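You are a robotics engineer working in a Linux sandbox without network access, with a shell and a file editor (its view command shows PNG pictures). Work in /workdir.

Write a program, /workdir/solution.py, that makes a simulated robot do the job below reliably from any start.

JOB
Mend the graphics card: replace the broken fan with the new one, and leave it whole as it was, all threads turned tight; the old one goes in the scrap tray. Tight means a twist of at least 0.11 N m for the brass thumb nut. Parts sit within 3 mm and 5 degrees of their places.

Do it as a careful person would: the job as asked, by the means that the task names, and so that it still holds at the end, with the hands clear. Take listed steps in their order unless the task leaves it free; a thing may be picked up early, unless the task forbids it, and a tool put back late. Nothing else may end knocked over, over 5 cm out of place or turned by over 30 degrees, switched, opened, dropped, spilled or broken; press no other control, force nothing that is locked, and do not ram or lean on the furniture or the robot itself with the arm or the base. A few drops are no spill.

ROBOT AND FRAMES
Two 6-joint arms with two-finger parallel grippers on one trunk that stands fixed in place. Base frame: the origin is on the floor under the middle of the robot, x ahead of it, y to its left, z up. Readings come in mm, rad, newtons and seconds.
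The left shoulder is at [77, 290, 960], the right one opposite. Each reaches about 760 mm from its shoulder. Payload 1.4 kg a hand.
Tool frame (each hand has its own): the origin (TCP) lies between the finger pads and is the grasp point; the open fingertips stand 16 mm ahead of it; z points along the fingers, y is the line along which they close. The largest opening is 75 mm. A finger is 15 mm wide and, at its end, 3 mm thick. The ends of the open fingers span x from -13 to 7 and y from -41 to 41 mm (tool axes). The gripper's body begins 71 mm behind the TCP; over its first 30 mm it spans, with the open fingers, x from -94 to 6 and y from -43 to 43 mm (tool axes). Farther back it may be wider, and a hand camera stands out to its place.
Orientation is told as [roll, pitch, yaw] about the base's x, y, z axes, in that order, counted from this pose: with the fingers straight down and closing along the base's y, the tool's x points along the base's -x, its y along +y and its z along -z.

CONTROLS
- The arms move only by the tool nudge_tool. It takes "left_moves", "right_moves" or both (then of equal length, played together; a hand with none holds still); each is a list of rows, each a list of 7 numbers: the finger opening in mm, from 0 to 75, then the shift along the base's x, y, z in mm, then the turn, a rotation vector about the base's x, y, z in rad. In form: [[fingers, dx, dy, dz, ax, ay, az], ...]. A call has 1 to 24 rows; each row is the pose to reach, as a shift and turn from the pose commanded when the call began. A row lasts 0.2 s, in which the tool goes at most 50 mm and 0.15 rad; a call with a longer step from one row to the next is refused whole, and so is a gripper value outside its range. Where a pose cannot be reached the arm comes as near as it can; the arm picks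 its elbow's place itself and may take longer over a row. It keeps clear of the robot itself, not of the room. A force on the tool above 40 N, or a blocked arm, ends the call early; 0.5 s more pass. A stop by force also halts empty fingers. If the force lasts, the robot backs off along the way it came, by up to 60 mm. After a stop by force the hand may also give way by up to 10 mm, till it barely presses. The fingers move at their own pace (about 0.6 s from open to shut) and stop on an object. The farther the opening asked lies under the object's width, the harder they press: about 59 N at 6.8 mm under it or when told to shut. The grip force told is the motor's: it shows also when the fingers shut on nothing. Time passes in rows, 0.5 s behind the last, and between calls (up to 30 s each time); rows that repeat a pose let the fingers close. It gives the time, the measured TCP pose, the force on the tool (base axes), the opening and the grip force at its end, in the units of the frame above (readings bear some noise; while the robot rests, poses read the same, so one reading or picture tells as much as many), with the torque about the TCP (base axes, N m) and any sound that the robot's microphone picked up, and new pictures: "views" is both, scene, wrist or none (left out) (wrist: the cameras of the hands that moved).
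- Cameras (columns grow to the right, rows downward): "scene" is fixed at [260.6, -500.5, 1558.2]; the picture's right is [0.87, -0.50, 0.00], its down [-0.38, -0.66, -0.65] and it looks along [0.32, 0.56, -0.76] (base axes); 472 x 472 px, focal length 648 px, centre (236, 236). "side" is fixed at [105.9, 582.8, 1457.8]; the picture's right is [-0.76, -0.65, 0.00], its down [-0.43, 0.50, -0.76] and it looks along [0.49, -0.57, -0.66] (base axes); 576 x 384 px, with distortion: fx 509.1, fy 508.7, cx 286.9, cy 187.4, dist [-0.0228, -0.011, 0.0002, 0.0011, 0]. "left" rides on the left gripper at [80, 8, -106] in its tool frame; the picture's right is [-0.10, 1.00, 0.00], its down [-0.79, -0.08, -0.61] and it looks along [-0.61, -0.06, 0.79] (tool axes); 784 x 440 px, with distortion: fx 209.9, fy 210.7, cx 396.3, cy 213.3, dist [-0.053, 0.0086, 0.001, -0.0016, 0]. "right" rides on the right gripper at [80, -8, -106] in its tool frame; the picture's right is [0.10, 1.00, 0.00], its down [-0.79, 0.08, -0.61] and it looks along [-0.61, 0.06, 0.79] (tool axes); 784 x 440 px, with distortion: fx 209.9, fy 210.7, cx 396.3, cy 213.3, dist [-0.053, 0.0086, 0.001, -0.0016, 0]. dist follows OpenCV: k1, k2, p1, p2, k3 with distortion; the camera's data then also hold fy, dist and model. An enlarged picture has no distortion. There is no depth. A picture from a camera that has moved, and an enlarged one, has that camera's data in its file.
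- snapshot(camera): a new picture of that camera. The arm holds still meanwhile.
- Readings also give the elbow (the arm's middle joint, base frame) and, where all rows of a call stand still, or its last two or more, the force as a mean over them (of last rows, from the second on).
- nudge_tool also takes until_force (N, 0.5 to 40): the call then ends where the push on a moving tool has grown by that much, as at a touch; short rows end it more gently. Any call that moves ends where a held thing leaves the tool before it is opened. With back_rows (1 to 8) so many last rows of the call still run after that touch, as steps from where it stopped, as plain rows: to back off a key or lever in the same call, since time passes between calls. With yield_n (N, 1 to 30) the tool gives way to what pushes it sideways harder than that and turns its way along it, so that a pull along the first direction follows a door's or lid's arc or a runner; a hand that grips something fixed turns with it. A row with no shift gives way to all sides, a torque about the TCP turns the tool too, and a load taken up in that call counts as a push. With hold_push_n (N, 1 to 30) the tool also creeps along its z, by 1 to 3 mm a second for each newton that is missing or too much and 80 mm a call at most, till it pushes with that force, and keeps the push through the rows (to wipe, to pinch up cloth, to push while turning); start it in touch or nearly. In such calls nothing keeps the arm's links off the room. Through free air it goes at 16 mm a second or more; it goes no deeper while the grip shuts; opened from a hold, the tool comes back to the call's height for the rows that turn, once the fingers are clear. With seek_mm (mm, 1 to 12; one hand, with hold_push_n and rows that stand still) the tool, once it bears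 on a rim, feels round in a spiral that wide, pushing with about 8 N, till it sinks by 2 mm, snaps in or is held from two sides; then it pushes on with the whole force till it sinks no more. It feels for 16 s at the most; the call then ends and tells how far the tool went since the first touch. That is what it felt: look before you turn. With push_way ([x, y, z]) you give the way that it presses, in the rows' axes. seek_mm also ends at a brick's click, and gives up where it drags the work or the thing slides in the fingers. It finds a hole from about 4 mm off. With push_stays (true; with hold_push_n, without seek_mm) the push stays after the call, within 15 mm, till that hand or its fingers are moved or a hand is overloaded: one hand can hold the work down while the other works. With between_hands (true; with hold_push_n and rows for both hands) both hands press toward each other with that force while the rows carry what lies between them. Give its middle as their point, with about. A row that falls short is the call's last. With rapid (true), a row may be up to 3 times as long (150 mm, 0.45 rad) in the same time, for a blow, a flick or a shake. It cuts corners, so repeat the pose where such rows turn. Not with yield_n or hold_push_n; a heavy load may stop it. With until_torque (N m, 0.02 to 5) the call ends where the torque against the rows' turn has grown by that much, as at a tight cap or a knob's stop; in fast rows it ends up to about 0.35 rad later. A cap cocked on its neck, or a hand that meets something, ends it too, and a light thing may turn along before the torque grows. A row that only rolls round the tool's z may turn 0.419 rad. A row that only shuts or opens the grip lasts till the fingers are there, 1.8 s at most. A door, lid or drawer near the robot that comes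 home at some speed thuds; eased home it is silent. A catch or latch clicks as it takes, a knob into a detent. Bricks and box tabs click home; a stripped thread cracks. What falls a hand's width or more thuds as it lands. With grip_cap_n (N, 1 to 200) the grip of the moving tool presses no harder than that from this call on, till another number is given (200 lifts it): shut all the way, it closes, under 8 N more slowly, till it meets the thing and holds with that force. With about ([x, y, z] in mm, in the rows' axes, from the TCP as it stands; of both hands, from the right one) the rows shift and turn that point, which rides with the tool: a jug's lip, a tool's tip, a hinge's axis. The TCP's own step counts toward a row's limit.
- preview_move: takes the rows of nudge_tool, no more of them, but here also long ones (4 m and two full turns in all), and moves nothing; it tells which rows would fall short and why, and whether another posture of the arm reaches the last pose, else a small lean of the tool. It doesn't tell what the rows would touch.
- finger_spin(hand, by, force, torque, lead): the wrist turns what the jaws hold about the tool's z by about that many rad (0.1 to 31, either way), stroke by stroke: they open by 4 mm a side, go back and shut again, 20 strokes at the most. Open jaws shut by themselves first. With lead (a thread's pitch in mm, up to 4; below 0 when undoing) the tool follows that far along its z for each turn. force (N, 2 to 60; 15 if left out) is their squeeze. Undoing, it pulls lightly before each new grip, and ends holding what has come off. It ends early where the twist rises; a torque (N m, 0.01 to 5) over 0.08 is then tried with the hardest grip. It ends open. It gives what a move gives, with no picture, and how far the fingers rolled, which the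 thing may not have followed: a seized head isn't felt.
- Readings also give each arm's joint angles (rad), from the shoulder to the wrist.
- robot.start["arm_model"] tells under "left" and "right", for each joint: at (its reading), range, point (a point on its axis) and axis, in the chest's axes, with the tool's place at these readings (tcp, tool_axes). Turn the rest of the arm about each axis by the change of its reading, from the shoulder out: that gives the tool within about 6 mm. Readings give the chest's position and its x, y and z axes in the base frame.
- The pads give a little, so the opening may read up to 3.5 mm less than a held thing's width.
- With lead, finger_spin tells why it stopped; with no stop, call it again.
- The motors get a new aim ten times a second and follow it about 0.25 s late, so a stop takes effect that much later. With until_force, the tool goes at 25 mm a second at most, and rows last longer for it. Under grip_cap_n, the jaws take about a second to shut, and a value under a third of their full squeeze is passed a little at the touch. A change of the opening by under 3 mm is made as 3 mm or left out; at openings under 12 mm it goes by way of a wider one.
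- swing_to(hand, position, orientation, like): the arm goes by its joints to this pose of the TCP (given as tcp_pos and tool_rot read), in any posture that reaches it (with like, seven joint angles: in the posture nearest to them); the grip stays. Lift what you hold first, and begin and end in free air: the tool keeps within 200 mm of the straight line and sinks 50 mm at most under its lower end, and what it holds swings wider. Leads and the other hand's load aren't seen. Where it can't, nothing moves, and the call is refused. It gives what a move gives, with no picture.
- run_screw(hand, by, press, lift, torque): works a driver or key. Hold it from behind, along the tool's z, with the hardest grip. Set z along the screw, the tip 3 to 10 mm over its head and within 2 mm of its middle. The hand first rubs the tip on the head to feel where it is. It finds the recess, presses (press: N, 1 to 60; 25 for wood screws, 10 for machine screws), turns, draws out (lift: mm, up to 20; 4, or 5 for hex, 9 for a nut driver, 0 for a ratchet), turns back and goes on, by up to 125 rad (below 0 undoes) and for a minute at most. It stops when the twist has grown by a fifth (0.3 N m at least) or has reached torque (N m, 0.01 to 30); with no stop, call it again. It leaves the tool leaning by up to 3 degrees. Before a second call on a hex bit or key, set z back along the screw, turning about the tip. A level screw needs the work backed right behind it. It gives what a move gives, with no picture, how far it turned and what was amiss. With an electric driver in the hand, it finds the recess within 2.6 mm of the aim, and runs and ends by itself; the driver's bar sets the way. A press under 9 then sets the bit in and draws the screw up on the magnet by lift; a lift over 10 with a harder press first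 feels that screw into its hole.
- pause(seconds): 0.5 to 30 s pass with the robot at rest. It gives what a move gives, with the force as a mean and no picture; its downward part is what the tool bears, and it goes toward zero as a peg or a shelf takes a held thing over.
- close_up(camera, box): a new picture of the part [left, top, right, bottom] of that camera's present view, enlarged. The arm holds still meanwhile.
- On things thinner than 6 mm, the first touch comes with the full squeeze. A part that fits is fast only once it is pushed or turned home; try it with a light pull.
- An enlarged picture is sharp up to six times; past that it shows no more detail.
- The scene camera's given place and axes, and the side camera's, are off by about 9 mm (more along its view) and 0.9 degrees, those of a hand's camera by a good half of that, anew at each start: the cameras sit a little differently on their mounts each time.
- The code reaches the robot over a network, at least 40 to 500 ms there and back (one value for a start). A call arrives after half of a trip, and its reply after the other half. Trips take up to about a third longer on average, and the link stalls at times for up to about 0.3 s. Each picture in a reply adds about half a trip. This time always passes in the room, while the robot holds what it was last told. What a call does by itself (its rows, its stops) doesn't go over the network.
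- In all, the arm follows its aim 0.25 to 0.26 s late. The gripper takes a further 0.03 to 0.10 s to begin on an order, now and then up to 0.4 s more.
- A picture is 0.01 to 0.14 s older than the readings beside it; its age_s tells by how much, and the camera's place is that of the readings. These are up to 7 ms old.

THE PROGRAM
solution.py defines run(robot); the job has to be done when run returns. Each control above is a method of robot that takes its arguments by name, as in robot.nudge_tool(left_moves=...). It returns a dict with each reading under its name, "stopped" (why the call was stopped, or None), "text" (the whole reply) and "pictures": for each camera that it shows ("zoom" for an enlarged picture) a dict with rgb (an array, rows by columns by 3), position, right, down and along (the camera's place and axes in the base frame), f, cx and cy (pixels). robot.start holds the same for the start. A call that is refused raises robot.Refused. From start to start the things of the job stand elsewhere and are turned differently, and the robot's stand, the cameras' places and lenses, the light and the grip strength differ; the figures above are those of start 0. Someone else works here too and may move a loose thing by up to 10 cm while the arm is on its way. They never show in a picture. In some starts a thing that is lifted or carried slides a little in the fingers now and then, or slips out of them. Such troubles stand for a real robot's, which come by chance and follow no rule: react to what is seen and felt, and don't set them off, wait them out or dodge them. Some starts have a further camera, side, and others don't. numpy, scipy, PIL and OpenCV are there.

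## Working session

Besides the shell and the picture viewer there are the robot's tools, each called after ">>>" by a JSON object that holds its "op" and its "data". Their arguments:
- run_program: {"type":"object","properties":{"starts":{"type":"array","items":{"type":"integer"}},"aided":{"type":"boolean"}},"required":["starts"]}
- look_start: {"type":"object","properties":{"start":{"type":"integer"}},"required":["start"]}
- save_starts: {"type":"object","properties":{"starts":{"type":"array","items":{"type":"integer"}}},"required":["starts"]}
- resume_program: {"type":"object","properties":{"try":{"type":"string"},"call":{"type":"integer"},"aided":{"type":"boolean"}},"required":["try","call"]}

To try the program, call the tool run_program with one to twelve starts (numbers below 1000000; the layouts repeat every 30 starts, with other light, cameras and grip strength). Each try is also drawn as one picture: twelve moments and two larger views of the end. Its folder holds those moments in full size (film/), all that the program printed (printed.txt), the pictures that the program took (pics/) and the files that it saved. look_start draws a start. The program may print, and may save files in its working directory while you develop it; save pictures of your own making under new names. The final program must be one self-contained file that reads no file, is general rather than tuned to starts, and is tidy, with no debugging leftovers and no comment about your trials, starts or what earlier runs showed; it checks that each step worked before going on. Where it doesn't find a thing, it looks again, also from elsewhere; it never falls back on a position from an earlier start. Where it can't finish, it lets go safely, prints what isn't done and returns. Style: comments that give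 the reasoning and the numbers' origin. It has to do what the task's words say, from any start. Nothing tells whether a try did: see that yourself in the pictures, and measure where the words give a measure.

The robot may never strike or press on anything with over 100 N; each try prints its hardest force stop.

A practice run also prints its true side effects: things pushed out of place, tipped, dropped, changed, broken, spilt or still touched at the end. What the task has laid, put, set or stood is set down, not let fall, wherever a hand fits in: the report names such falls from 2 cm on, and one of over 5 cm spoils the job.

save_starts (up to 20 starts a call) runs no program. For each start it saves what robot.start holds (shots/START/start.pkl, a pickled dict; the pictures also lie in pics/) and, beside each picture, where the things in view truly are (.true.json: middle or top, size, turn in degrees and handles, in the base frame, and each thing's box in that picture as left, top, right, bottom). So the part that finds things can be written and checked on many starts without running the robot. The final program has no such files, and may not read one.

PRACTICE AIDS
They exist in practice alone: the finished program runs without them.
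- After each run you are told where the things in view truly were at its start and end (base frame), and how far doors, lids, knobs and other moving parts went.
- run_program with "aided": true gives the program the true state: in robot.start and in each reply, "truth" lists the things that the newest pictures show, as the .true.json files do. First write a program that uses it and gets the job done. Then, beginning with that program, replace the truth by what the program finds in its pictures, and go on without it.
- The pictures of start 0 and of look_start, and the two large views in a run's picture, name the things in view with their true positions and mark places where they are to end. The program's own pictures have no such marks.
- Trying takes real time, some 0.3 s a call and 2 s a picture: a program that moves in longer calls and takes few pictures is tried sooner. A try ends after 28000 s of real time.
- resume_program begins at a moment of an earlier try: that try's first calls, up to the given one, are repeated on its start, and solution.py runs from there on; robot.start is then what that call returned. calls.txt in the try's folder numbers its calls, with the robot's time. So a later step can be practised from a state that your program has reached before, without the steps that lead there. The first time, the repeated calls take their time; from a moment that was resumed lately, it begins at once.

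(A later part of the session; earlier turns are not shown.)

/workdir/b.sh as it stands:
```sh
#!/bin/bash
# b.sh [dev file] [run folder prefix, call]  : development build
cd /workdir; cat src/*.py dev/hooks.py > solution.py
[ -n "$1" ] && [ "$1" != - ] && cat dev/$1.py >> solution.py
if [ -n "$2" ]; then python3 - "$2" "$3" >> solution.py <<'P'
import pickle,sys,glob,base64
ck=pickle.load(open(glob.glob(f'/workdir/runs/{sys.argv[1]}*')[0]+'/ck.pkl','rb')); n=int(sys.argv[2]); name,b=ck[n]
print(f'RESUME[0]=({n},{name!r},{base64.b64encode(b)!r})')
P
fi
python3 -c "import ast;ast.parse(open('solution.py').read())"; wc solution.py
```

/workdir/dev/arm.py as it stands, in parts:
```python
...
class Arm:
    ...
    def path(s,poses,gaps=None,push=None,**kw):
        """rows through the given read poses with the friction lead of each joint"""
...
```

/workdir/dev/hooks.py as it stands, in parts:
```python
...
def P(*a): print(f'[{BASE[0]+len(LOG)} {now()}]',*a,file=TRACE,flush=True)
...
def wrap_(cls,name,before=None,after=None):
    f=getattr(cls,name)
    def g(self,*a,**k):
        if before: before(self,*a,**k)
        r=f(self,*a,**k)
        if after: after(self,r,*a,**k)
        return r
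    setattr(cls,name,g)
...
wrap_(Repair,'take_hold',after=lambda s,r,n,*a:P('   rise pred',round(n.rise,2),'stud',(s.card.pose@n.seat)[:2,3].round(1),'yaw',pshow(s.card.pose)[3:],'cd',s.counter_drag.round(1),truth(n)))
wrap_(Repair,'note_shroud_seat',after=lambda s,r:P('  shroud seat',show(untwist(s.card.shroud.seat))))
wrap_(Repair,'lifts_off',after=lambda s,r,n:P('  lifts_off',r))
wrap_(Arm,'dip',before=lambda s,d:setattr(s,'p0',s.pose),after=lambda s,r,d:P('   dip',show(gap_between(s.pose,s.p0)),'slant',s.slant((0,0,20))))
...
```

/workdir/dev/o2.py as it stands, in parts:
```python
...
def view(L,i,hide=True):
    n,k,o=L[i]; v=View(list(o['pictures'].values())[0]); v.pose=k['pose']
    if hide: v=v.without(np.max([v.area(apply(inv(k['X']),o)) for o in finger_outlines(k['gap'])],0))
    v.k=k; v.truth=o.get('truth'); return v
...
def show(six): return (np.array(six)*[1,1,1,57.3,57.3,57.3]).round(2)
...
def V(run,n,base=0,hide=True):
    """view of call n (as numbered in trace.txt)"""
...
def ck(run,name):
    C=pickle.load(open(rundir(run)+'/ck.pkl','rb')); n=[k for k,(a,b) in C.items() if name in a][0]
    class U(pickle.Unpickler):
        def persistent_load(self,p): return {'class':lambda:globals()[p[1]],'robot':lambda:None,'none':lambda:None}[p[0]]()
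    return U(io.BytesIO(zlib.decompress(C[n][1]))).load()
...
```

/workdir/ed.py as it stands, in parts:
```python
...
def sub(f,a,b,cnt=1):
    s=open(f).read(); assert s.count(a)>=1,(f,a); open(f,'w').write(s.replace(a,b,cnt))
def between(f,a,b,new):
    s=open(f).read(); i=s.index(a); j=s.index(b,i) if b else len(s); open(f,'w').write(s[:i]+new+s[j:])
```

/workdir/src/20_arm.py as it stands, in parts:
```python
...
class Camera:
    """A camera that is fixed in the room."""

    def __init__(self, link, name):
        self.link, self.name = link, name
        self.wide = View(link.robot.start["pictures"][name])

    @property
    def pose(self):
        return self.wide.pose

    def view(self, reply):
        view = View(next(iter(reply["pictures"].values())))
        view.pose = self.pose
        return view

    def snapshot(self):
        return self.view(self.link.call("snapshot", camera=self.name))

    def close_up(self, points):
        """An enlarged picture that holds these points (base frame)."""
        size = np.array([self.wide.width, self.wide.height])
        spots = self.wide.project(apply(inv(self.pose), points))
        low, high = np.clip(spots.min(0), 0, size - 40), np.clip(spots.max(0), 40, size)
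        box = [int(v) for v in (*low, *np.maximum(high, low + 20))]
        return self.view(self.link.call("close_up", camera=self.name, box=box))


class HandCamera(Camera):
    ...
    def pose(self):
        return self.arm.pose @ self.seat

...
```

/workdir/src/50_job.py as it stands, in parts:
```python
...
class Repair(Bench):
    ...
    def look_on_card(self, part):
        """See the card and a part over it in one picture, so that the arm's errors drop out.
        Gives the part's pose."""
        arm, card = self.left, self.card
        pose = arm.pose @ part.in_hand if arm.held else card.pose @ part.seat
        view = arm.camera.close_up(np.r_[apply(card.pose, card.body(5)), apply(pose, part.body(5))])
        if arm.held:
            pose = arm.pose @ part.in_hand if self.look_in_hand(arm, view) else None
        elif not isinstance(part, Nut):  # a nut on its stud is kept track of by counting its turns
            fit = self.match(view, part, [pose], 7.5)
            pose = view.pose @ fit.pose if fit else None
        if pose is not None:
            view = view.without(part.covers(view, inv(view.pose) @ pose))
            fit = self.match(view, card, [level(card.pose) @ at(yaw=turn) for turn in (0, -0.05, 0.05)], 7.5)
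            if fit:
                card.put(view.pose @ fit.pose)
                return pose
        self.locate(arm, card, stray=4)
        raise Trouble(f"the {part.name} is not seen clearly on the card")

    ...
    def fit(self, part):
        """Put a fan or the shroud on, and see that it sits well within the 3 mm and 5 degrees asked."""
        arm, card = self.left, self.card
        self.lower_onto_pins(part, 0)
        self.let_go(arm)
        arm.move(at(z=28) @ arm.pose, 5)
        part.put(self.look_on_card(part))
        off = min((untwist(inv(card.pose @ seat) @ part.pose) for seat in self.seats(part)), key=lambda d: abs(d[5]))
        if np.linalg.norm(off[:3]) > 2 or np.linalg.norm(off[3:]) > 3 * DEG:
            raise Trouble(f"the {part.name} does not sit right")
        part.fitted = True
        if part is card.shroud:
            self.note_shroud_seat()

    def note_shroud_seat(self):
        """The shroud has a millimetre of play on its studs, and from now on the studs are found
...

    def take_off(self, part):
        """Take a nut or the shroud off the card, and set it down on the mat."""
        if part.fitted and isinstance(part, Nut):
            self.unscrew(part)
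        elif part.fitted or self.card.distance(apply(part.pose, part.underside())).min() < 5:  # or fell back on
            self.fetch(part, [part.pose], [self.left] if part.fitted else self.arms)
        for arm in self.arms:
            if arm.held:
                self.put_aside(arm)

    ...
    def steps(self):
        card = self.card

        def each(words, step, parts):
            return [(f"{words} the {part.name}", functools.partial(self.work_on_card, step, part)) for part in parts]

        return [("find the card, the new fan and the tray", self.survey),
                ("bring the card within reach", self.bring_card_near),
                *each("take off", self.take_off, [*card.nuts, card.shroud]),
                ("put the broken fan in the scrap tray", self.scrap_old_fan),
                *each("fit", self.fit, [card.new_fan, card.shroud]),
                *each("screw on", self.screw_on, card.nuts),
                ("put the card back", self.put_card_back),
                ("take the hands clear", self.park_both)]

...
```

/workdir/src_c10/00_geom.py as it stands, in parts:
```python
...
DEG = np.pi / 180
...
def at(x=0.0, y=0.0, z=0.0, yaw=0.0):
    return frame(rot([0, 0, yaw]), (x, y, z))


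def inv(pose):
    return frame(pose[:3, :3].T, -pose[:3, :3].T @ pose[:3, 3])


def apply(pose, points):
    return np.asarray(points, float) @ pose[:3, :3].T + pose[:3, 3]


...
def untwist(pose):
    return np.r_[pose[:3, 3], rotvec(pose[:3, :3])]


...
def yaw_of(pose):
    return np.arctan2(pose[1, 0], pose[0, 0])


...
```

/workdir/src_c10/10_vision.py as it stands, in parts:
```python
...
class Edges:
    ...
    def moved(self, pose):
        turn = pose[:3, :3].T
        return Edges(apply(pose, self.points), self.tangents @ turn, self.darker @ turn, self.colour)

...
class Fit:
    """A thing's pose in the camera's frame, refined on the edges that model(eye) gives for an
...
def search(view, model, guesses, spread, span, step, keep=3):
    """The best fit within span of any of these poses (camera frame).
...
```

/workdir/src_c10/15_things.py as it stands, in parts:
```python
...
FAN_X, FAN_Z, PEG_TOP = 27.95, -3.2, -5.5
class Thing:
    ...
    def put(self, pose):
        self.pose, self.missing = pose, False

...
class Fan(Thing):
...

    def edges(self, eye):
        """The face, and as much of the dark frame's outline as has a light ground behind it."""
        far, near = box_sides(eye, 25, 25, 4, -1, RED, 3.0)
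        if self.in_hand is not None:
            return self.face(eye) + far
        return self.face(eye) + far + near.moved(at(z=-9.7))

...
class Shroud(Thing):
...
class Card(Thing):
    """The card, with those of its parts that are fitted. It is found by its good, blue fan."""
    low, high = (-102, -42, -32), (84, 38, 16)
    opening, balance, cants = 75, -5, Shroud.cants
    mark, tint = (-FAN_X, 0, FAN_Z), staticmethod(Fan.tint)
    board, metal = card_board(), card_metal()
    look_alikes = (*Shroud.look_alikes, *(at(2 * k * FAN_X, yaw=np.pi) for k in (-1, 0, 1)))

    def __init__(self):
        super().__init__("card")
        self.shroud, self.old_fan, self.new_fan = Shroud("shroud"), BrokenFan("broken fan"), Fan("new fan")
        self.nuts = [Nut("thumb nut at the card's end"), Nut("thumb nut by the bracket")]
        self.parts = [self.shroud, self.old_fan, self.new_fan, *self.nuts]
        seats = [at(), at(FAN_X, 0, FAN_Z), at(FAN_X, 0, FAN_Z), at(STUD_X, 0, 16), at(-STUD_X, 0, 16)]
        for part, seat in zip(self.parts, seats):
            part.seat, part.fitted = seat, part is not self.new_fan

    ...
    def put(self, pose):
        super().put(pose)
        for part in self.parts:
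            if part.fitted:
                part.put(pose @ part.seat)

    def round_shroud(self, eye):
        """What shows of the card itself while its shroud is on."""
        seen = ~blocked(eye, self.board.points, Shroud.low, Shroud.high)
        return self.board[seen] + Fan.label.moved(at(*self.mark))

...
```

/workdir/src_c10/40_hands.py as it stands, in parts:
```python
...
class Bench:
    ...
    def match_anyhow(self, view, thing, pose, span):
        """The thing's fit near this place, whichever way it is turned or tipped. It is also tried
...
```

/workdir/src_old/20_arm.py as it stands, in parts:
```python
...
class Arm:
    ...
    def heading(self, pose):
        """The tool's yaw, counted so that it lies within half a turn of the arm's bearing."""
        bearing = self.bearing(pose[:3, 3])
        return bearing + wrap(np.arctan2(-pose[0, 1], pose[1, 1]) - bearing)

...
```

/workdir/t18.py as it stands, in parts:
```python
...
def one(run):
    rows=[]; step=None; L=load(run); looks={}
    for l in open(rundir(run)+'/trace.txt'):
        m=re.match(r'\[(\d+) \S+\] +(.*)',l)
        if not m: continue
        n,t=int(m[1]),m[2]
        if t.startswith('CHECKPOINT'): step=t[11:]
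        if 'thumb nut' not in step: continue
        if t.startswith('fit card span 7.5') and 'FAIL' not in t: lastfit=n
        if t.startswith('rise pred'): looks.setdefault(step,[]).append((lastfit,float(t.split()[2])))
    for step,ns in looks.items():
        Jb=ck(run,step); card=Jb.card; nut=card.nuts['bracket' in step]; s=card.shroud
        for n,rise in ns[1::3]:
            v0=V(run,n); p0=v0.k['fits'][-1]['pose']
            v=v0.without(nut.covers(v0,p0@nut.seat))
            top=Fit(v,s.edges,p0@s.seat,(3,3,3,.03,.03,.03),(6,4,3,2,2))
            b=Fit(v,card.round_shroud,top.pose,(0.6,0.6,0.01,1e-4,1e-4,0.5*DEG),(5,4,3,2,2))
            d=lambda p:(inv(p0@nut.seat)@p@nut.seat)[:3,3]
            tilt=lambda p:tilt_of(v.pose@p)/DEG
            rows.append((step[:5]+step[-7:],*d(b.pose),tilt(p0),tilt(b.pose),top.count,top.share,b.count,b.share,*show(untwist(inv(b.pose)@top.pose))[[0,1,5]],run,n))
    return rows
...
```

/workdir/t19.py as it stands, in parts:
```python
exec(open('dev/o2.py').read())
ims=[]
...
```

View /workdir/m.png

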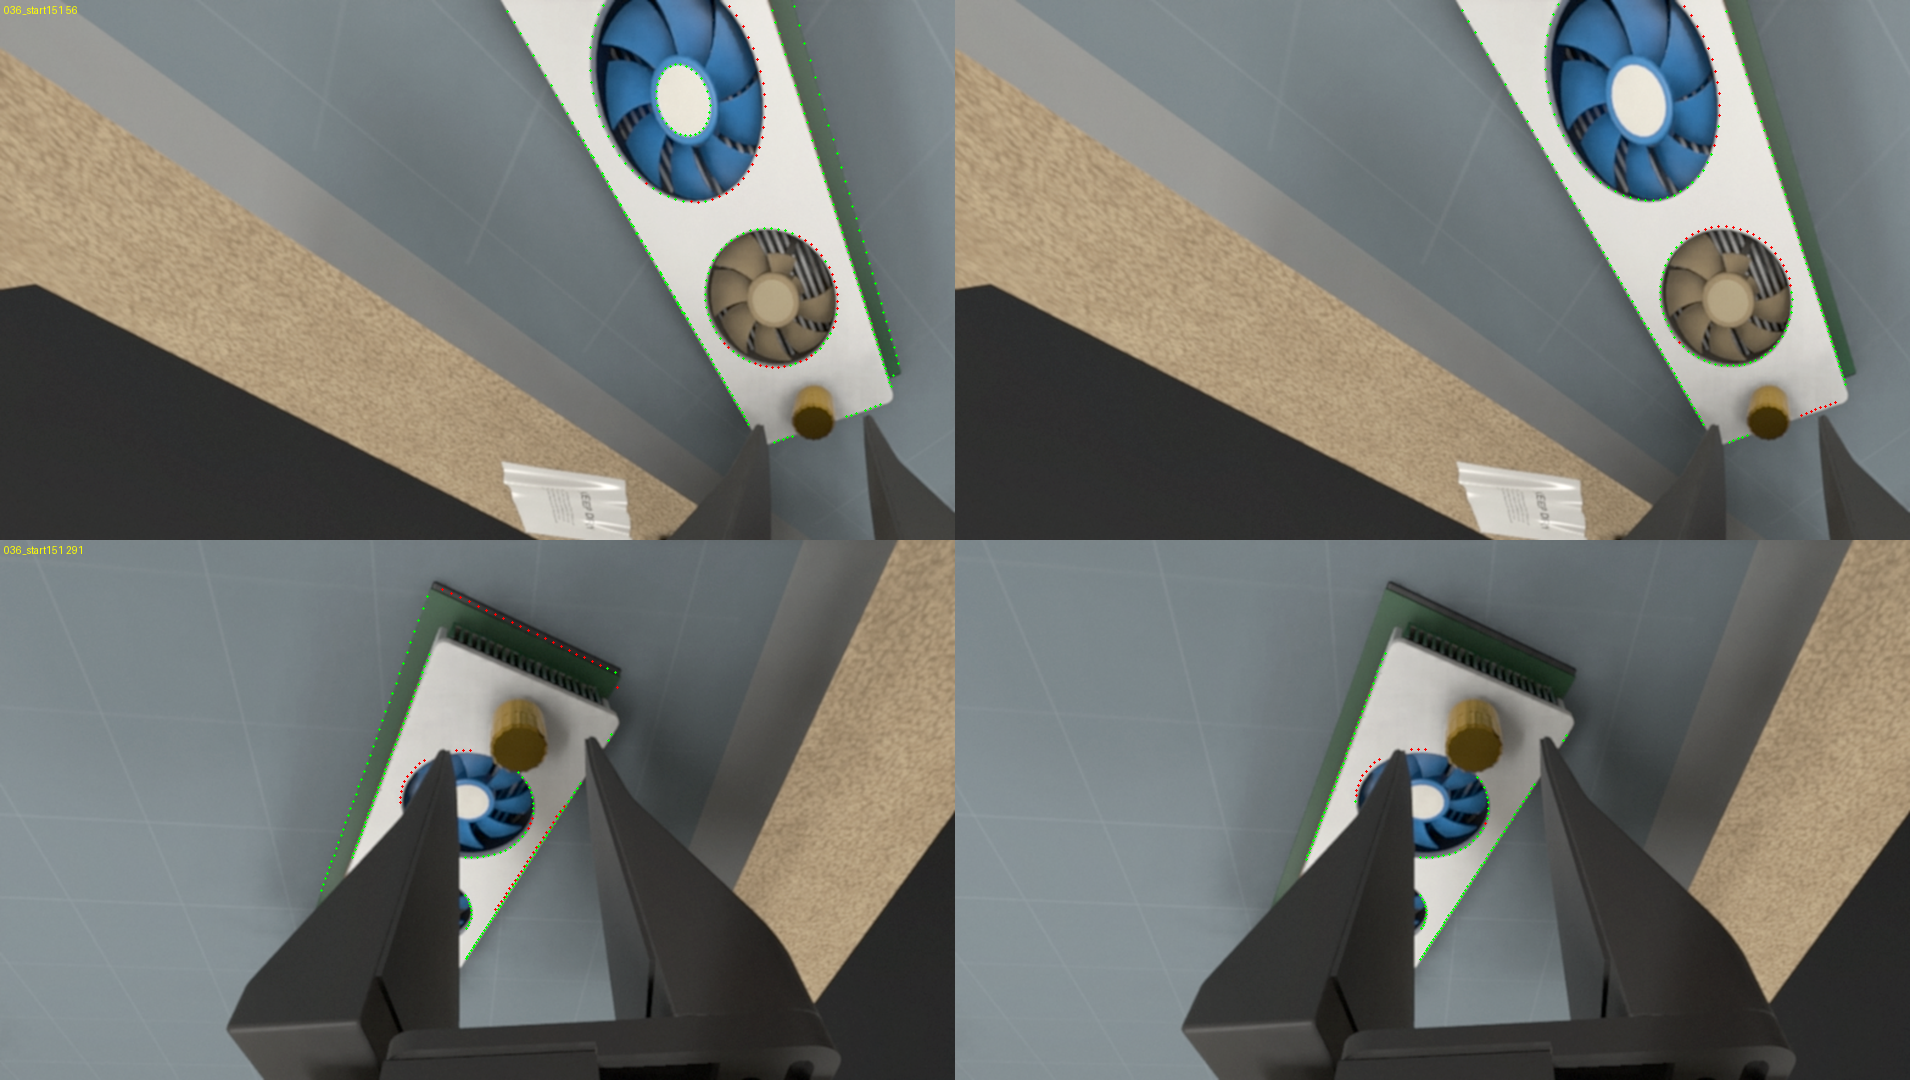

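```bash
cd /workdir && python3 - <<'P'
exec(open('ed.py').read())
sub(T,"""    look_alikes = (*Shroud.look_alikes, *(at(2 * k * FAN_X, yaw=np.pi) for k in (-1, 0, 1)))

""","""    play = at()  # where the shroud was last seen to lie on it

""")
sub(T,'''    @property
    def width(self):
        """It is taken by its shroud''','''    @property
    def period(self):
        """With two blue fans it looks much the same from either end. It is then sought only within
        a quarter turn of its last heading."""
        return np.pi if self.new_fan.fitted else 2 * np.pi

    @property
    def look_alikes(self):
        half_turns = [at(2 * k * FAN_X, yaw=np.pi) for k in (-1, 0, 1) if not self.new_fan.fitted]
        return [*Shroud.look_alikes, *half_turns]

    @property
    def width(self):
        """It is taken by its shroud''')
sub(T,'''    def edges(self, eye):
        if self.shroud.fitted:
            return self.shroud.edges(eye).moved(self.shroud.seat) + self.round_shroud(eye)
''','''    def under_shroud(self, view, pose):
        """A finer pose (camera frame) for finding the studs. The shroud has a millimetre of play on
        them and is dragged along by each nut, which puts a fit of both together up to 2.5 mm off.
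        So the shroud is fitted alone, and the board is then only slid about under it."""
        top = Fit(view, self.shroud.edges, pose @ self.play, (3, 3, 3, 0.03, 0.03, 0.03), (3, 2, 2)).pose
        board = Fit(view, self.round_shroud, top, (0.6, 0.6, 0.01, 1e-4, 1e-4, 0.5 * DEG), (5, 4, 3, 2, 2)).pose
        self.play = inv(board) @ top
        return board

    def edges(self, eye):
        if self.shroud.fitted:
            return self.shroud.edges(eye).moved(self.play) + self.round_shroud(eye)
''')
sub(J,"                card.put(view.pose @ fit.pose)\n","                card.put(view.pose @ (card.under_shroud(view, fit.pose) if arm.held in card.nuts else fit.pose))\n")
between(J,"""        if part is card.shroud:
            self.note_shroud_seat()""","    def take_off(","\n")
sub(K,"wrap_(Repair,'note_shroud_seat',after=lambda s,r:P('  shroud seat',show(untwist(s.card.shroud.seat))))\n","wrap_(Repair,'gauge',after=lambda s,r,*a:P('  shroud seat',show(untwist(s.card.play))))\n")
P
sed -n '/def fit(self/,/def take_off/p' src/50_job.py; awk 'length>120' src/*.py
cat > t20.py <<'P'
exec(open('dev/o2.py').read())
import os,re
for r in sorted(glob.glob('runs/036_*')):
    run=os.path.basename(r); t=open(r+'/trace.txt').read()
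    if 'CHECKPOINT put the card back' not in t: continue
    t=t[t.index('CHECKPOINT put the card back'):]; n=int(re.search(r'\[(\d+) \S+\] +fit card span 20',t)[1])
    Jb=ck(run,'put the card back'); card=Jb.card; card.play=card.shroud.seat; card.shroud.seat=at()
    v=V(run,n); g=v.k['fits'][0]['guess']; seed=apply(v.pose@g,card.mark)
    out=[]
    for s in (seed,apply(v.pose@v.k['fits'][0]['pose'],(FAN_X,0,FAN_Z)),apply(v.pose@v.k['fits'][0]['pose'],card.mark)):
        f=Jb.match_anyhow(v,card,at(*s,yaw_of(card.pose))@inv(at(*card.mark)),20)
        out.append(f and (round(f.share,2),show(untwist(inv(card.pose)@v.pose@f.pose))[[0,1,5]]))
    print(run,*out)
P
python3 t20.py
```

```text
    def fit(self, part):
        """Put a fan or the shroud on, and see that it sits well within the 3 mm and 5 degrees asked."""
        arm, card = self.left, self.card
        self.lower_onto_pins(part, 0)
        self.let_go(arm)
        arm.move(at(z=28) @ arm.pose, 5)
        part.put(self.look_on_card(part))
        off = min((untwist(inv(card.pose @ seat) @ part.pose) for seat in self.seats(part)), key=lambda d: abs(d[5]))
        if np.linalg.norm(off[:3]) > 2 or np.linalg.norm(off[3:]) > 3 * DEG:
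            raise Trouble(f"the {part.name} does not sit right")
        part.fitted = True

    def take_off(self, part):
036_start150 (np.float64(0.9), array([-2.21,  2.34,  0.5 ])) (np.float64(0.89), array([-2.19,  2.34,  0.51])) (np.float64(0.89), array([-2.18,  2.35,  0.5 ]))
036_start151 (np.float64(0.8), array([-3.68,  2.37,  0.38])) (np.float64(0.8), array([-3.68,  2.35,  0.38])) (np.float64(0.8), array([-3.69,  2.38,  0.39]))
036_start152 (np.float64(0.92), array([-2.79, -0.69,  0.6 ])) (np.float64(0.91), array([-2.8, -0.7,  0.6])) (np.float64(0.91), array([-2.8 , -0.7 ,  0.61]))
036_start153 (np.float64(0.92), array([-4.5 ,  1.06,  1.19])) (np.float64(0.91), array([-4.52,  1.03,  1.2 ])) (np.float64(0.91), array([-4.5 ,  1.05,  1.17]))
036_start154 (np.float64(0.91), array([-4.15,  0.45,  0.43])) (np.float64(0.91), array([-4.15,  0.45,  0.42])) (np.float64(0.91), array([-4.14,  0.45,  0.42]))
036_start155 (np.float64(0.77), array([-0.97, -1.34,  0.58])) (np.float64(0.76), array([-0.97, -1.34,  0.59])) (np.float64(0.77), array([-0.96, -1.29,  0.55]))
036_start156 (np.float64(0.8), array([-0.79,  0.05,  0.48])) (np.float64(0.8), array([-0.8 ,  0.03,  0.5 ])) (np.float64(0.8), array([-0.79,  0.06,  0.48]))
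036_start157 (np.float64(0.92), array([-5.27,  0.23,  0.77])) (np.float64(0.92), array([-5.27,  0.23,  0.77])) (np.float64(0.92), array([-5.3 ,  0.18,  0.77]))
036_start160 (np.float64(0.91), array([-2.22, -1.68,  0.65])) (np.float64(0.91), array([-2.22, -1.67,  0.64])) (np.float64(0.91), array([-2.22, -1.68,  0.65]))
036_start161 (np.float64(0.93), array([-1.41,  0.07, -0.09])) (np.float64(0.92), array([-1.41,  0.07, -0.1 ])) (np.float64(0.93), array([-1.41,  0.07, -0.1 ]))
```

```bash
cd /workdir && ./b.sh -
```

```text
  2065  13139 104133 solution.py
```

>>> {"op": "run_program", "data": {"starts": [151,156,158,159,162,163,164,165,166,167,168,169], "aided": true}}

```text
start 151: the program ran to its end; ended at 994 s after 508 calls; force stops 0; side effects: none; picture: runs/037_start151/film.png
truly, at the start (base frame, mm): graphics card middle [318.0, 313.0, 760.0], turned -112.0 degrees; blue fan middle [327.0, 330.0, 764.0], turned -112.0 degrees; new fan middle [471.0, 153.0, 745.0], turned 18.0 degrees; fan shroud middle [317.0, 304.0, 763.0], turned -112.0 degrees; brass thumb nut middle [342.0, 366.0, 780.0], turned -112.0 degrees; brass thumb nut middle [292.0, 242.0, 780.0], turned -112.0 degrees; broken fan middle [307.0, 278.0, 764.0], turned -112.0 degrees; scrap tray top [278.0, 51.0, 744.0], turned 89.0 degrees; scrap tray middle [278.0, 51.0, 753.0], turned 89.0 degrees; leaflet middle [706.0, 304.0, 873.0], turned -84.0 degrees
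truly, at the end (base frame, mm): graphics card middle [321.0, 314.0, 760.0], turned -111.0 degrees; blue fan middle [331.0, 331.0, 764.0], turned -111.0 degrees; new fan middle [311.0, 278.0, 764.0], turned 69.0 degrees; fan shroud middle [321.0, 304.0, 763.0], turned -111.0 degrees; brass thumb nut middle [344.0, 368.0, 780.0], turned -97.0 degrees; brass thumb nut middle [297.0, 242.0, 780.0], turned -132.0 degrees; broken fan middle [279.0, 48.0, 749.0], turned 121.0 degrees; scrap tray top [278.0, 51.0, 744.0], turned 89.0 degrees; scrap tray middle [278.0, 51.0, 753.0], turned 89.0 degrees; leaflet middle [706.0, 304.0, 873.0], turned -84.0 degrees
The fan is replaced, both nuts are tight, and the broken fan is in the scrap tray.
calls 508 sim 993.8 real 1364

start 156: the program ran to its end; ended at 1051 s after 512 calls; force stops 0; side effects: none; picture: runs/037_start156/film.png
truly, at the start (base frame, mm): graphics card middle [447.0, 171.0, 760.0], turned -130.0 degrees; blue fan middle [462.0, 183.0, 764.0], turned -130.0 degrees; new fan middle [596.0, 174.0, 745.0], turned -16.0 degrees; fan shroud middle [444.0, 162.0, 763.0], turned -130.0 degrees; brass thumb nut middle [487.0, 213.0, 780.0], turned -130.0 degrees; brass thumb nut middle [401.0, 111.0, 780.0], turned -130.0 degrees; broken fan middle [426.0, 141.0, 764.0], turned -130.0 degrees; scrap tray top [558.0, -62.0, 744.0], turned -63.0 degrees; scrap tray middle [558.0, -62.0, 753.0], turned -63.0 degrees
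truly, at the end (base frame, mm): graphics card middle [452.0, 167.0, 760.0], turned -125.0 degrees; blue fan middle [466.0, 181.0, 764.0], turned -125.0 degrees; new fan middle [434.0, 135.0, 764.0], turned 55.0 degrees; fan shroud middle [451.0, 158.0, 763.0], turned -125.0 degrees; brass thumb nut middle [488.0, 213.0, 780.0], turned -107.0 degrees; brass thumb nut middle [412.0, 103.0, 780.0], turned -154.0 degrees; broken fan middle [570.0, -55.0, 749.0], turned -149.0 degrees; scrap tray top [558.0, -62.0, 744.0], turned -63.0 degrees
The fan is replaced, both nuts are tight, and the broken fan is in the scrap tray.
calls 512 sim 1050.7 real 1424

start 158: the program ran to its end; ended at 906 s after 472 calls; force stops 0; side effects: none; picture: runs/037_start158/film.png
truly, at the start (base frame, mm): graphics card middle [437.0, 266.0, 760.0], turned -148.0 degrees; blue fan middle [455.0, 274.0, 764.0], turned -148.0 degrees; new fan middle [385.0, 103.0, 745.0], turned 176.0 degrees; fan shroud middle [431.0, 259.0, 763.0], turned -148.0 degrees; brass thumb nut middle [488.0, 294.0, 780.0], turned -148.0 degrees; brass thumb nut middle [374.0, 223.0, 780.0], turned -148.0 degrees; broken fan middle [407.0, 244.0, 764.0], turned -148.0 degrees; scrap tray top [564.0, 50.0, 744.0], turned 168.0 degrees; scrap tray middle [564.0, 50.0, 753.0], turned 168.0 degrees
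truly, at the end (base frame, mm): graphics card middle [433.0, 263.0, 760.0], turned -150.0 degrees; blue fan middle [450.0, 270.0, 764.0], turned -150.0 degrees; new fan middle [402.0, 242.0, 764.0], turned -150.0 degrees; fan shroud middle [427.0, 256.0, 763.0], turned -150.0 degrees; brass thumb nut middle [484.0, 290.0, 780.0], turned 177.0 degrees; brass thumb nut middle [369.0, 223.0, 780.0], turned 139.0 degrees; broken fan middle [566.0, 48.0, 749.0], turned 150.0 degrees; scrap tray top [564.0, 50.0, 744.0], turned 168.0 degrees
Trying to screw on the thumb nut by the bracket: the thumb nut by the bracket is not where it was.
The fan is replaced, both nuts are tight, and the broken fan is in the scrap tray.
calls 472 sim 906.4 real 1250

start 159: the program ran to its end; ended at 1078 s after 527 calls; force stops 0; side effects: none; picture: runs/037_start159/film.png
truly, at the start (base frame, mm): graphics card middle [461.0, 43.0, 760.0], turned -105.0 degrees; blue fan middle [469.0, 60.0, 764.0], turned -105.0 degrees; new fan middle [300.0, 151.0, 745.0], turned -157.0 degrees; fan shroud middle [462.0, 33.0, 763.0], turned -105.0 degrees; brass thumb nut middle [480.0, 98.0, 780.0], turned -105.0 degrees; brass thumb nut middle [444.0, -31.0, 780.0], turned -105.0 degrees; broken fan middle [455.0, 6.0, 764.0], turned -105.0 degrees; scrap tray top [651.0, -57.0, 744.0], turned -45.0 degrees; leaflet middle [600.0, 364.0, 873.0], turned -38.0 degrees
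truly, at the end (base frame, mm): graphics card middle [445.0, 44.0, 760.0], turned -106.0 degrees; blue fan middle [454.0, 61.0, 764.0], turned -106.0 degrees; new fan middle [438.0, 8.0, 764.0], turned 164.0 degrees; fan shroud middle [446.0, 34.0, 763.0], turned -107.0 degrees; brass thumb nut middle [464.0, 99.0, 780.0], turned -40.0 degrees; brass thumb nut middle [427.0, -30.0, 780.0], turned -78.0 degrees; broken fan middle [650.0, -55.0, 749.0], turned -152.0 degrees; scrap tray top [651.0, -57.0, 744.0], turned -45.0 degrees; leaflet middle [600.0, 364.0, 873.0], turned -38.0 degrees
The fan is replaced, both nuts are tight, and the broken fan is in the scrap tray.
calls 527 sim 1077.8 real 1466

start 162: the program ran to its end; ended at 1022 s after 521 calls; force stops 0; side effects: none; picture: runs/037_start162/film.png
truly, at the start (base frame, mm): graphics card middle [414.0, 196.0, 760.0], turned -134.0 degrees; blue fan middle [430.0, 208.0, 764.0], turned -134.0 degrees; new fan middle [492.0, 0.0, 745.0], turned -54.0 degrees; fan shroud middle [410.0, 188.0, 763.0], turned -134.0 degrees; brass thumb nut middle [457.0, 237.0, 780.0], turned -134.0 degrees; brass thumb nut middle [364.0, 140.0, 780.0], turned -134.0 degrees; broken fan middle [391.0, 168.0, 764.0], turned -134.0 degrees; scrap tray top [570.0, -150.0, 744.0], turned -90.0 degrees; scrap tray middle [570.0, -150.0, 753.0], turned -90.0 degrees; leaflet middle [725.0, 198.0, 873.0], turned -79.0 degrees
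truly, at the end (base frame, mm): graphics card middle [416.0, 200.0, 760.0], turned -132.0 degrees; blue fan middle [432.0, 213.0, 764.0], turned -132.0 degrees; new fan middle [394.0, 171.0, 764.0], turned 48.0 degrees; fan shroud middle [414.0, 192.0, 763.0], turned -132.0 degrees; brass thumb nut middle [457.0, 242.0, 780.0], turned -115.0 degrees; brass thumb nut middle [368.0, 142.0, 780.0], turned 176.0 degrees; broken fan middle [574.0, -152.0, 749.0], turned -150.0 degrees; scrap tray top [570.0, -150.0, 744.0], turned -90.0 degrees; scrap tray middle [570.0, -150.0, 753.0], turned -90.0 degrees
Trying to screw on the thumb nut at the card's end: the thumb nut at the card's end is not where it was.
The fan is replaced, both nuts are tight, and the broken fan is in the scrap tray.
calls 521 sim 1021.8 real 1369

start 163: the program ran to its end; ended at 1036 s after 542 calls; force stops 0; side effects: none; picture: runs/037_start163/film.png
truly, at the start (base frame, mm): graphics card middle [553.0, 225.0, 760.0], turned -51.0 degrees; blue fan middle [543.0, 242.0, 764.0], turned -51.0 degrees; new fan middle [328.0, -154.0, 745.0], turned 42.0 degrees; fan shroud middle [561.0, 220.0, 763.0], turned -51.0 degrees; brass thumb nut middle [518.0, 272.0, 780.0], turned -51.0 degrees; brass thumb nut middle [603.0, 168.0, 780.0], turned -51.0 degrees; broken fan middle [579.0, 199.0, 764.0], turned -51.0 degrees; scrap tray top [434.0, -5.0, 744.0], turned 81.0 degrees; scrap tray middle [434.0, -5.0, 753.0], turned 81.0 degrees
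truly, at the end (base frame, mm): graphics card middle [553.0, 236.0, 760.0], turned -49.0 degrees; blue fan middle [544.0, 252.0, 764.0], turned -49.0 degrees; new fan middle [580.0, 210.0, 764.0], turned -49.0 degrees; fan shroud middle [562.0, 231.0, 763.0], turned -49.0 degrees; brass thumb nut middle [517.0, 281.0, 780.0], turned 16.0 degrees; brass thumb nut middle [606.0, 181.0, 780.0], turned -29.0 degrees; broken fan middle [434.0, -9.0, 749.0], turned -91.0 degrees; scrap tray top [434.0, -5.0, 744.0], turned 81.0 degrees; scrap tray middle [434.0, -5.0, 753.0], turned 81.0 degrees
Trying to put the card back: the left arm stopped: stopped in row 4 (left hand): the held thing left the tool; the commanded pose is now the measured one.
The fan is replaced, both nuts are tight, and the broken fan is in the scrap tray.
calls 542 sim 1036.2 real 1412

start 164: the program ran to its end; ended at 936 s after 475 calls; force stops 0; side effects: none; picture: runs/037_start164/film.png
truly, at the start (base frame, mm): graphics card middle [384.0, 259.0, 760.0], turned -75.0 degrees; blue fan middle [381.0, 278.0, 764.0], turned -75.0 degrees; new fan middle [506.0, 125.0, 745.0], turned 113.0 degrees; fan shroud middle [389.0, 251.0, 763.0], turned -75.0 degrees; brass thumb nut middle [371.0, 316.0, 780.0], turned -75.0 degrees; brass thumb nut middle [406.0, 187.0, 780.0], turned -75.0 degrees; broken fan middle [396.0, 224.0, 764.0], turned -75.0 degrees; scrap tray top [375.0, -44.0, 744.0], turned 5.0 degrees; scrap tray middle [375.0, -44.0, 753.0], turned 5.0 degrees
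truly, at the end (base frame, mm): graphics card middle [380.0, 255.0, 760.0], turned -77.0 degrees; blue fan middle [379.0, 275.0, 764.0], turned -77.0 degrees; new fan middle [392.0, 221.0, 764.0], turned 13.0 degrees; fan shroud middle [385.0, 248.0, 763.0], turned -77.0 degrees; brass thumb nut middle [370.0, 313.0, 780.0], turned -4.0 degrees; brass thumb nut middle [400.0, 182.0, 780.0], turned -62.0 degrees; broken fan middle [374.0, -49.0, 749.0], turned -120.0 degrees; scrap tray top [375.0, -44.0, 744.0], turned 5.0 degrees; scrap tray middle [375.0, -44.0, 753.0], turned 5.0 degrees
The fan is replaced, both nuts are tight, and the broken fan is in the scrap tray.
calls 475 sim 935.5 real 1268

start 165: the program ran to its end; ended at 1062 s after 523 calls; force stops 0; side effects: none; picture: runs/037_start165/film.png
truly, at the start (base frame, mm): graphics card middle [412.0, 116.0, 760.0], turned -54.0 degrees; blue fan middle [403.0, 133.0, 764.0], turned -54.0 degrees; new fan middle [370.0, -179.0, 745.0], turned -123.0 degrees; fan shroud middle [420.0, 110.0, 763.0], turned -54.0 degrees; brass thumb nut middle [380.0, 164.0, 780.0], turned -54.0 degrees; brass thumb nut middle [459.0, 56.0, 780.0], turned -54.0 degrees; broken fan middle [436.0, 88.0, 764.0], turned -54.0 degrees; scrap tray top [520.0, -100.0, 744.0], turned -90.0 degrees; scrap tray middle [520.0, -100.0, 753.0], turned -90.0 degrees; leaflet middle [675.0, 260.0, 873.0], turned -91.0 degrees
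truly, at the end (base frame, mm): graphics card middle [390.0, 122.0, 760.0], turned -42.0 degrees; blue fan middle [378.0, 137.0, 764.0], turned -42.0 degrees; new fan middle [419.0, 99.0, 764.0], turned -132.0 degrees; fan shroud middle [399.0, 119.0, 763.0], turned -43.0 degrees; brass thumb nut middle [349.0, 163.0, 780.0], turned 16.0 degrees; brass thumb nut middle [448.0, 73.0, 780.0], turned -141.0 degrees; broken fan middle [526.0, -106.0, 749.0], turned -30.0 degrees; scrap tray top [520.0, -100.0, 744.0], turned -90.0 degrees; scrap tray middle [520.0, -100.0, 753.0], turned -90.0 degrees; leaflet middle [675.0, 260.0, 873.0], turned -91.0 degrees
Trying to screw on the thumb nut at the card's end: the thumb nut at the card's end is not where it was.
The fan is replaced, both nuts are tight, and the broken fan is in the scrap tray.
calls 523 sim 1061.6 real 1449

start 166: the program ran to its end; ended at 1228 s after 570 calls; force stops 0; side effects: none; picture: runs/037_start166/film.png
truly, at the start (base frame, mm): graphics card middle [433.0, 118.0, 760.0], turned -20.0 degrees; blue fan middle [416.0, 127.0, 764.0], turned -20.0 degrees; new fan middle [458.0, -147.0, 745.0], turned -112.0 degrees; fan shroud middle [442.0, 118.0, 763.0], turned -20.0 degrees; brass thumb nut middle [379.0, 140.0, 780.0], turned -20.0 degrees; brass thumb nut middle [506.0, 95.0, 780.0], turned -20.0 degrees; broken fan middle [469.0, 108.0, 764.0], turned -20.0 degrees; scrap tray top [570.0, -150.0, 744.0], turned -90.0 degrees; scrap tray middle [570.0, -150.0, 753.0], turned -90.0 degrees
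truly, at the end (base frame, mm): graphics card middle [448.0, 115.0, 760.0], turned -19.0 degrees; blue fan middle [431.0, 125.0, 764.0], turned -19.0 degrees; new fan middle [483.0, 106.0, 764.0], turned -19.0 degrees; fan shroud middle [457.0, 116.0, 763.0], turned -19.0 degrees; brass thumb nut middle [394.0, 137.0, 780.0], turned 95.0 degrees; brass thumb nut middle [520.0, 93.0, 780.0], turned 35.0 degrees; broken fan middle [574.0, -152.0, 749.0], turned -150.0 degrees; scrap tray top [570.0, -150.0, 744.0], turned -90.0 degrees; scrap tray middle [570.0, -150.0, 753.0], turned -90.0 degrees
The fan is replaced, both nuts are tight, and the broken fan is in the scrap tray.
calls 570 sim 1228.0 real 1625

start 167: the program ran to its end; ended at 1035 s after 511 calls; force stops 0; side effects: none; picture: runs/037_start167/film.png
truly, at the start (base frame, mm): graphics card middle [510.0, 346.0, 760.0], turned -103.0 degrees; blue fan middle [517.0, 364.0, 764.0], turned -103.0 degrees; new fan middle [333.0, 108.0, 745.0], turned -134.0 degrees; fan shroud middle [511.0, 337.0, 763.0], turned -103.0 degrees; brass thumb nut middle [526.0, 402.0, 780.0], turned -103.0 degrees; brass thumb nut middle [496.0, 271.0, 780.0], turned -103.0 degrees; broken fan middle [505.0, 309.0, 764.0], turned -103.0 degrees; scrap tray top [379.0, -10.0, 744.0], turned -166.0 degrees; scrap tray middle [379.0, -10.0, 753.0], turned -166.0 degrees
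truly, at the end (base frame, mm): graphics card middle [505.0, 348.0, 760.0], turned -103.0 degrees; blue fan middle [513.0, 366.0, 764.0], turned -103.0 degrees; new fan middle [500.0, 312.0, 764.0], turned -13.0 degrees; fan shroud middle [507.0, 338.0, 763.0], turned -103.0 degrees; brass thumb nut middle [521.0, 404.0, 780.0], turned -85.0 degrees; brass thumb nut middle [491.0, 274.0, 780.0], turned -126.0 degrees; broken fan middle [381.0, -12.0, 749.0], turned 150.0 degrees; scrap tray top [379.0, -10.0, 744.0], turned -166.0 degrees; scrap tray middle [379.0, -10.0, 753.0], turned -166.0 degrees
The fan is replaced, both nuts are tight, and the broken fan is in the scrap tray.
calls 511 sim 1035.0 real 1436

start 168: the program ran to its end; ended at 896 s after 435 calls; force stops 0; side effects: none; picture: runs/037_start168/film.png
truly, at the start (base frame, mm): graphics card middle [442.0, 190.0, 760.0], turned -137.0 degrees; blue fan middle [458.0, 201.0, 764.0], turned -137.0 degrees; new fan middle [281.0, -59.0, 745.0], turned -46.0 degrees; fan shroud middle [438.0, 182.0, 763.0], turned -137.0 degrees; brass thumb nut middle [487.0, 228.0, 780.0], turned -137.0 degrees; brass thumb nut middle [388.0, 137.0, 780.0], turned -137.0 degrees; broken fan middle [417.0, 163.0, 764.0], turned -137.0 degrees; scrap tray top [435.0, -33.0, 744.0], turned -7.0 degrees; scrap tray middle [435.0, -33.0, 753.0], turned -7.0 degrees; leaflet middle [720.0, 160.0, 873.0], turned -105.0 degrees
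truly, at the end (base frame, mm): graphics card middle [442.0, 196.0, 760.0], turned -135.0 degrees; blue fan middle [458.0, 207.0, 764.0], turned -135.0 degrees; new fan middle [419.0, 167.0, 764.0], turned 45.0 degrees; fan shroud middle [439.0, 187.0, 763.0], turned -135.0 degrees; brass thumb nut middle [486.0, 235.0, 780.0], turned -120.0 degrees; brass thumb nut middle [391.0, 140.0, 780.0], turned -168.0 degrees; broken fan middle [436.0, -33.0, 749.0], turned -120.0 degrees; scrap tray top [435.0, -33.0, 744.0], turned -7.0 degrees; scrap tray middle [435.0, -33.0, 753.0], turned -7.0 degrees
The fan is replaced, both nuts are tight, and the broken fan is in the scrap tray.
calls 435 sim 895.9 real 1279

start 169: the program ran to its end; ended at 1032 s after 550 calls; force stops 0; side effects: none; picture: runs/037_start169/film.png
truly, at the start (base frame, mm): graphics card middle [458.0, 205.0, 760.0], turned -24.0 degrees; blue fan middle [441.0, 216.0, 764.0], turned -24.0 degrees; new fan middle [460.0, -57.0, 745.0], turned 166.0 degrees; fan shroud middle [467.0, 205.0, 763.0], turned -24.0 degrees; brass thumb nut middle [406.0, 231.0, 780.0], turned -24.0 degrees; brass thumb nut middle [528.0, 178.0, 780.0], turned -24.0 degrees; broken fan middle [493.0, 193.0, 764.0], turned -24.0 degrees; scrap tray top [570.0, -150.0, 744.0], turned -90.0 degrees; scrap tray middle [570.0, -150.0, 753.0], turned -90.0 degrees
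truly, at the end (base frame, mm): graphics card middle [468.0, 214.0, 760.0], turned -22.0 degrees; blue fan middle [452.0, 224.0, 764.0], turned -22.0 degrees; new fan middle [504.0, 204.0, 764.0], turned 158.0 degrees; fan shroud middle [478.0, 214.0, 763.0], turned -22.0 degrees; brass thumb nut middle [415.0, 239.0, 780.0], turned 38.0 degrees; brass thumb nut middle [540.0, 189.0, 780.0], turned 37.0 degrees; broken fan middle [577.0, -149.0, 749.0], turned -89.0 degrees; scrap tray top [570.0, -150.0, 744.0], turned -90.0 degrees; scrap tray middle [570.0, -150.0, 753.0], turned -90.0 degrees
The fan is replaced, both nuts are tight, and the broken fan is in the scrap tray.
calls 550 sim 1032.3 real 1422
```

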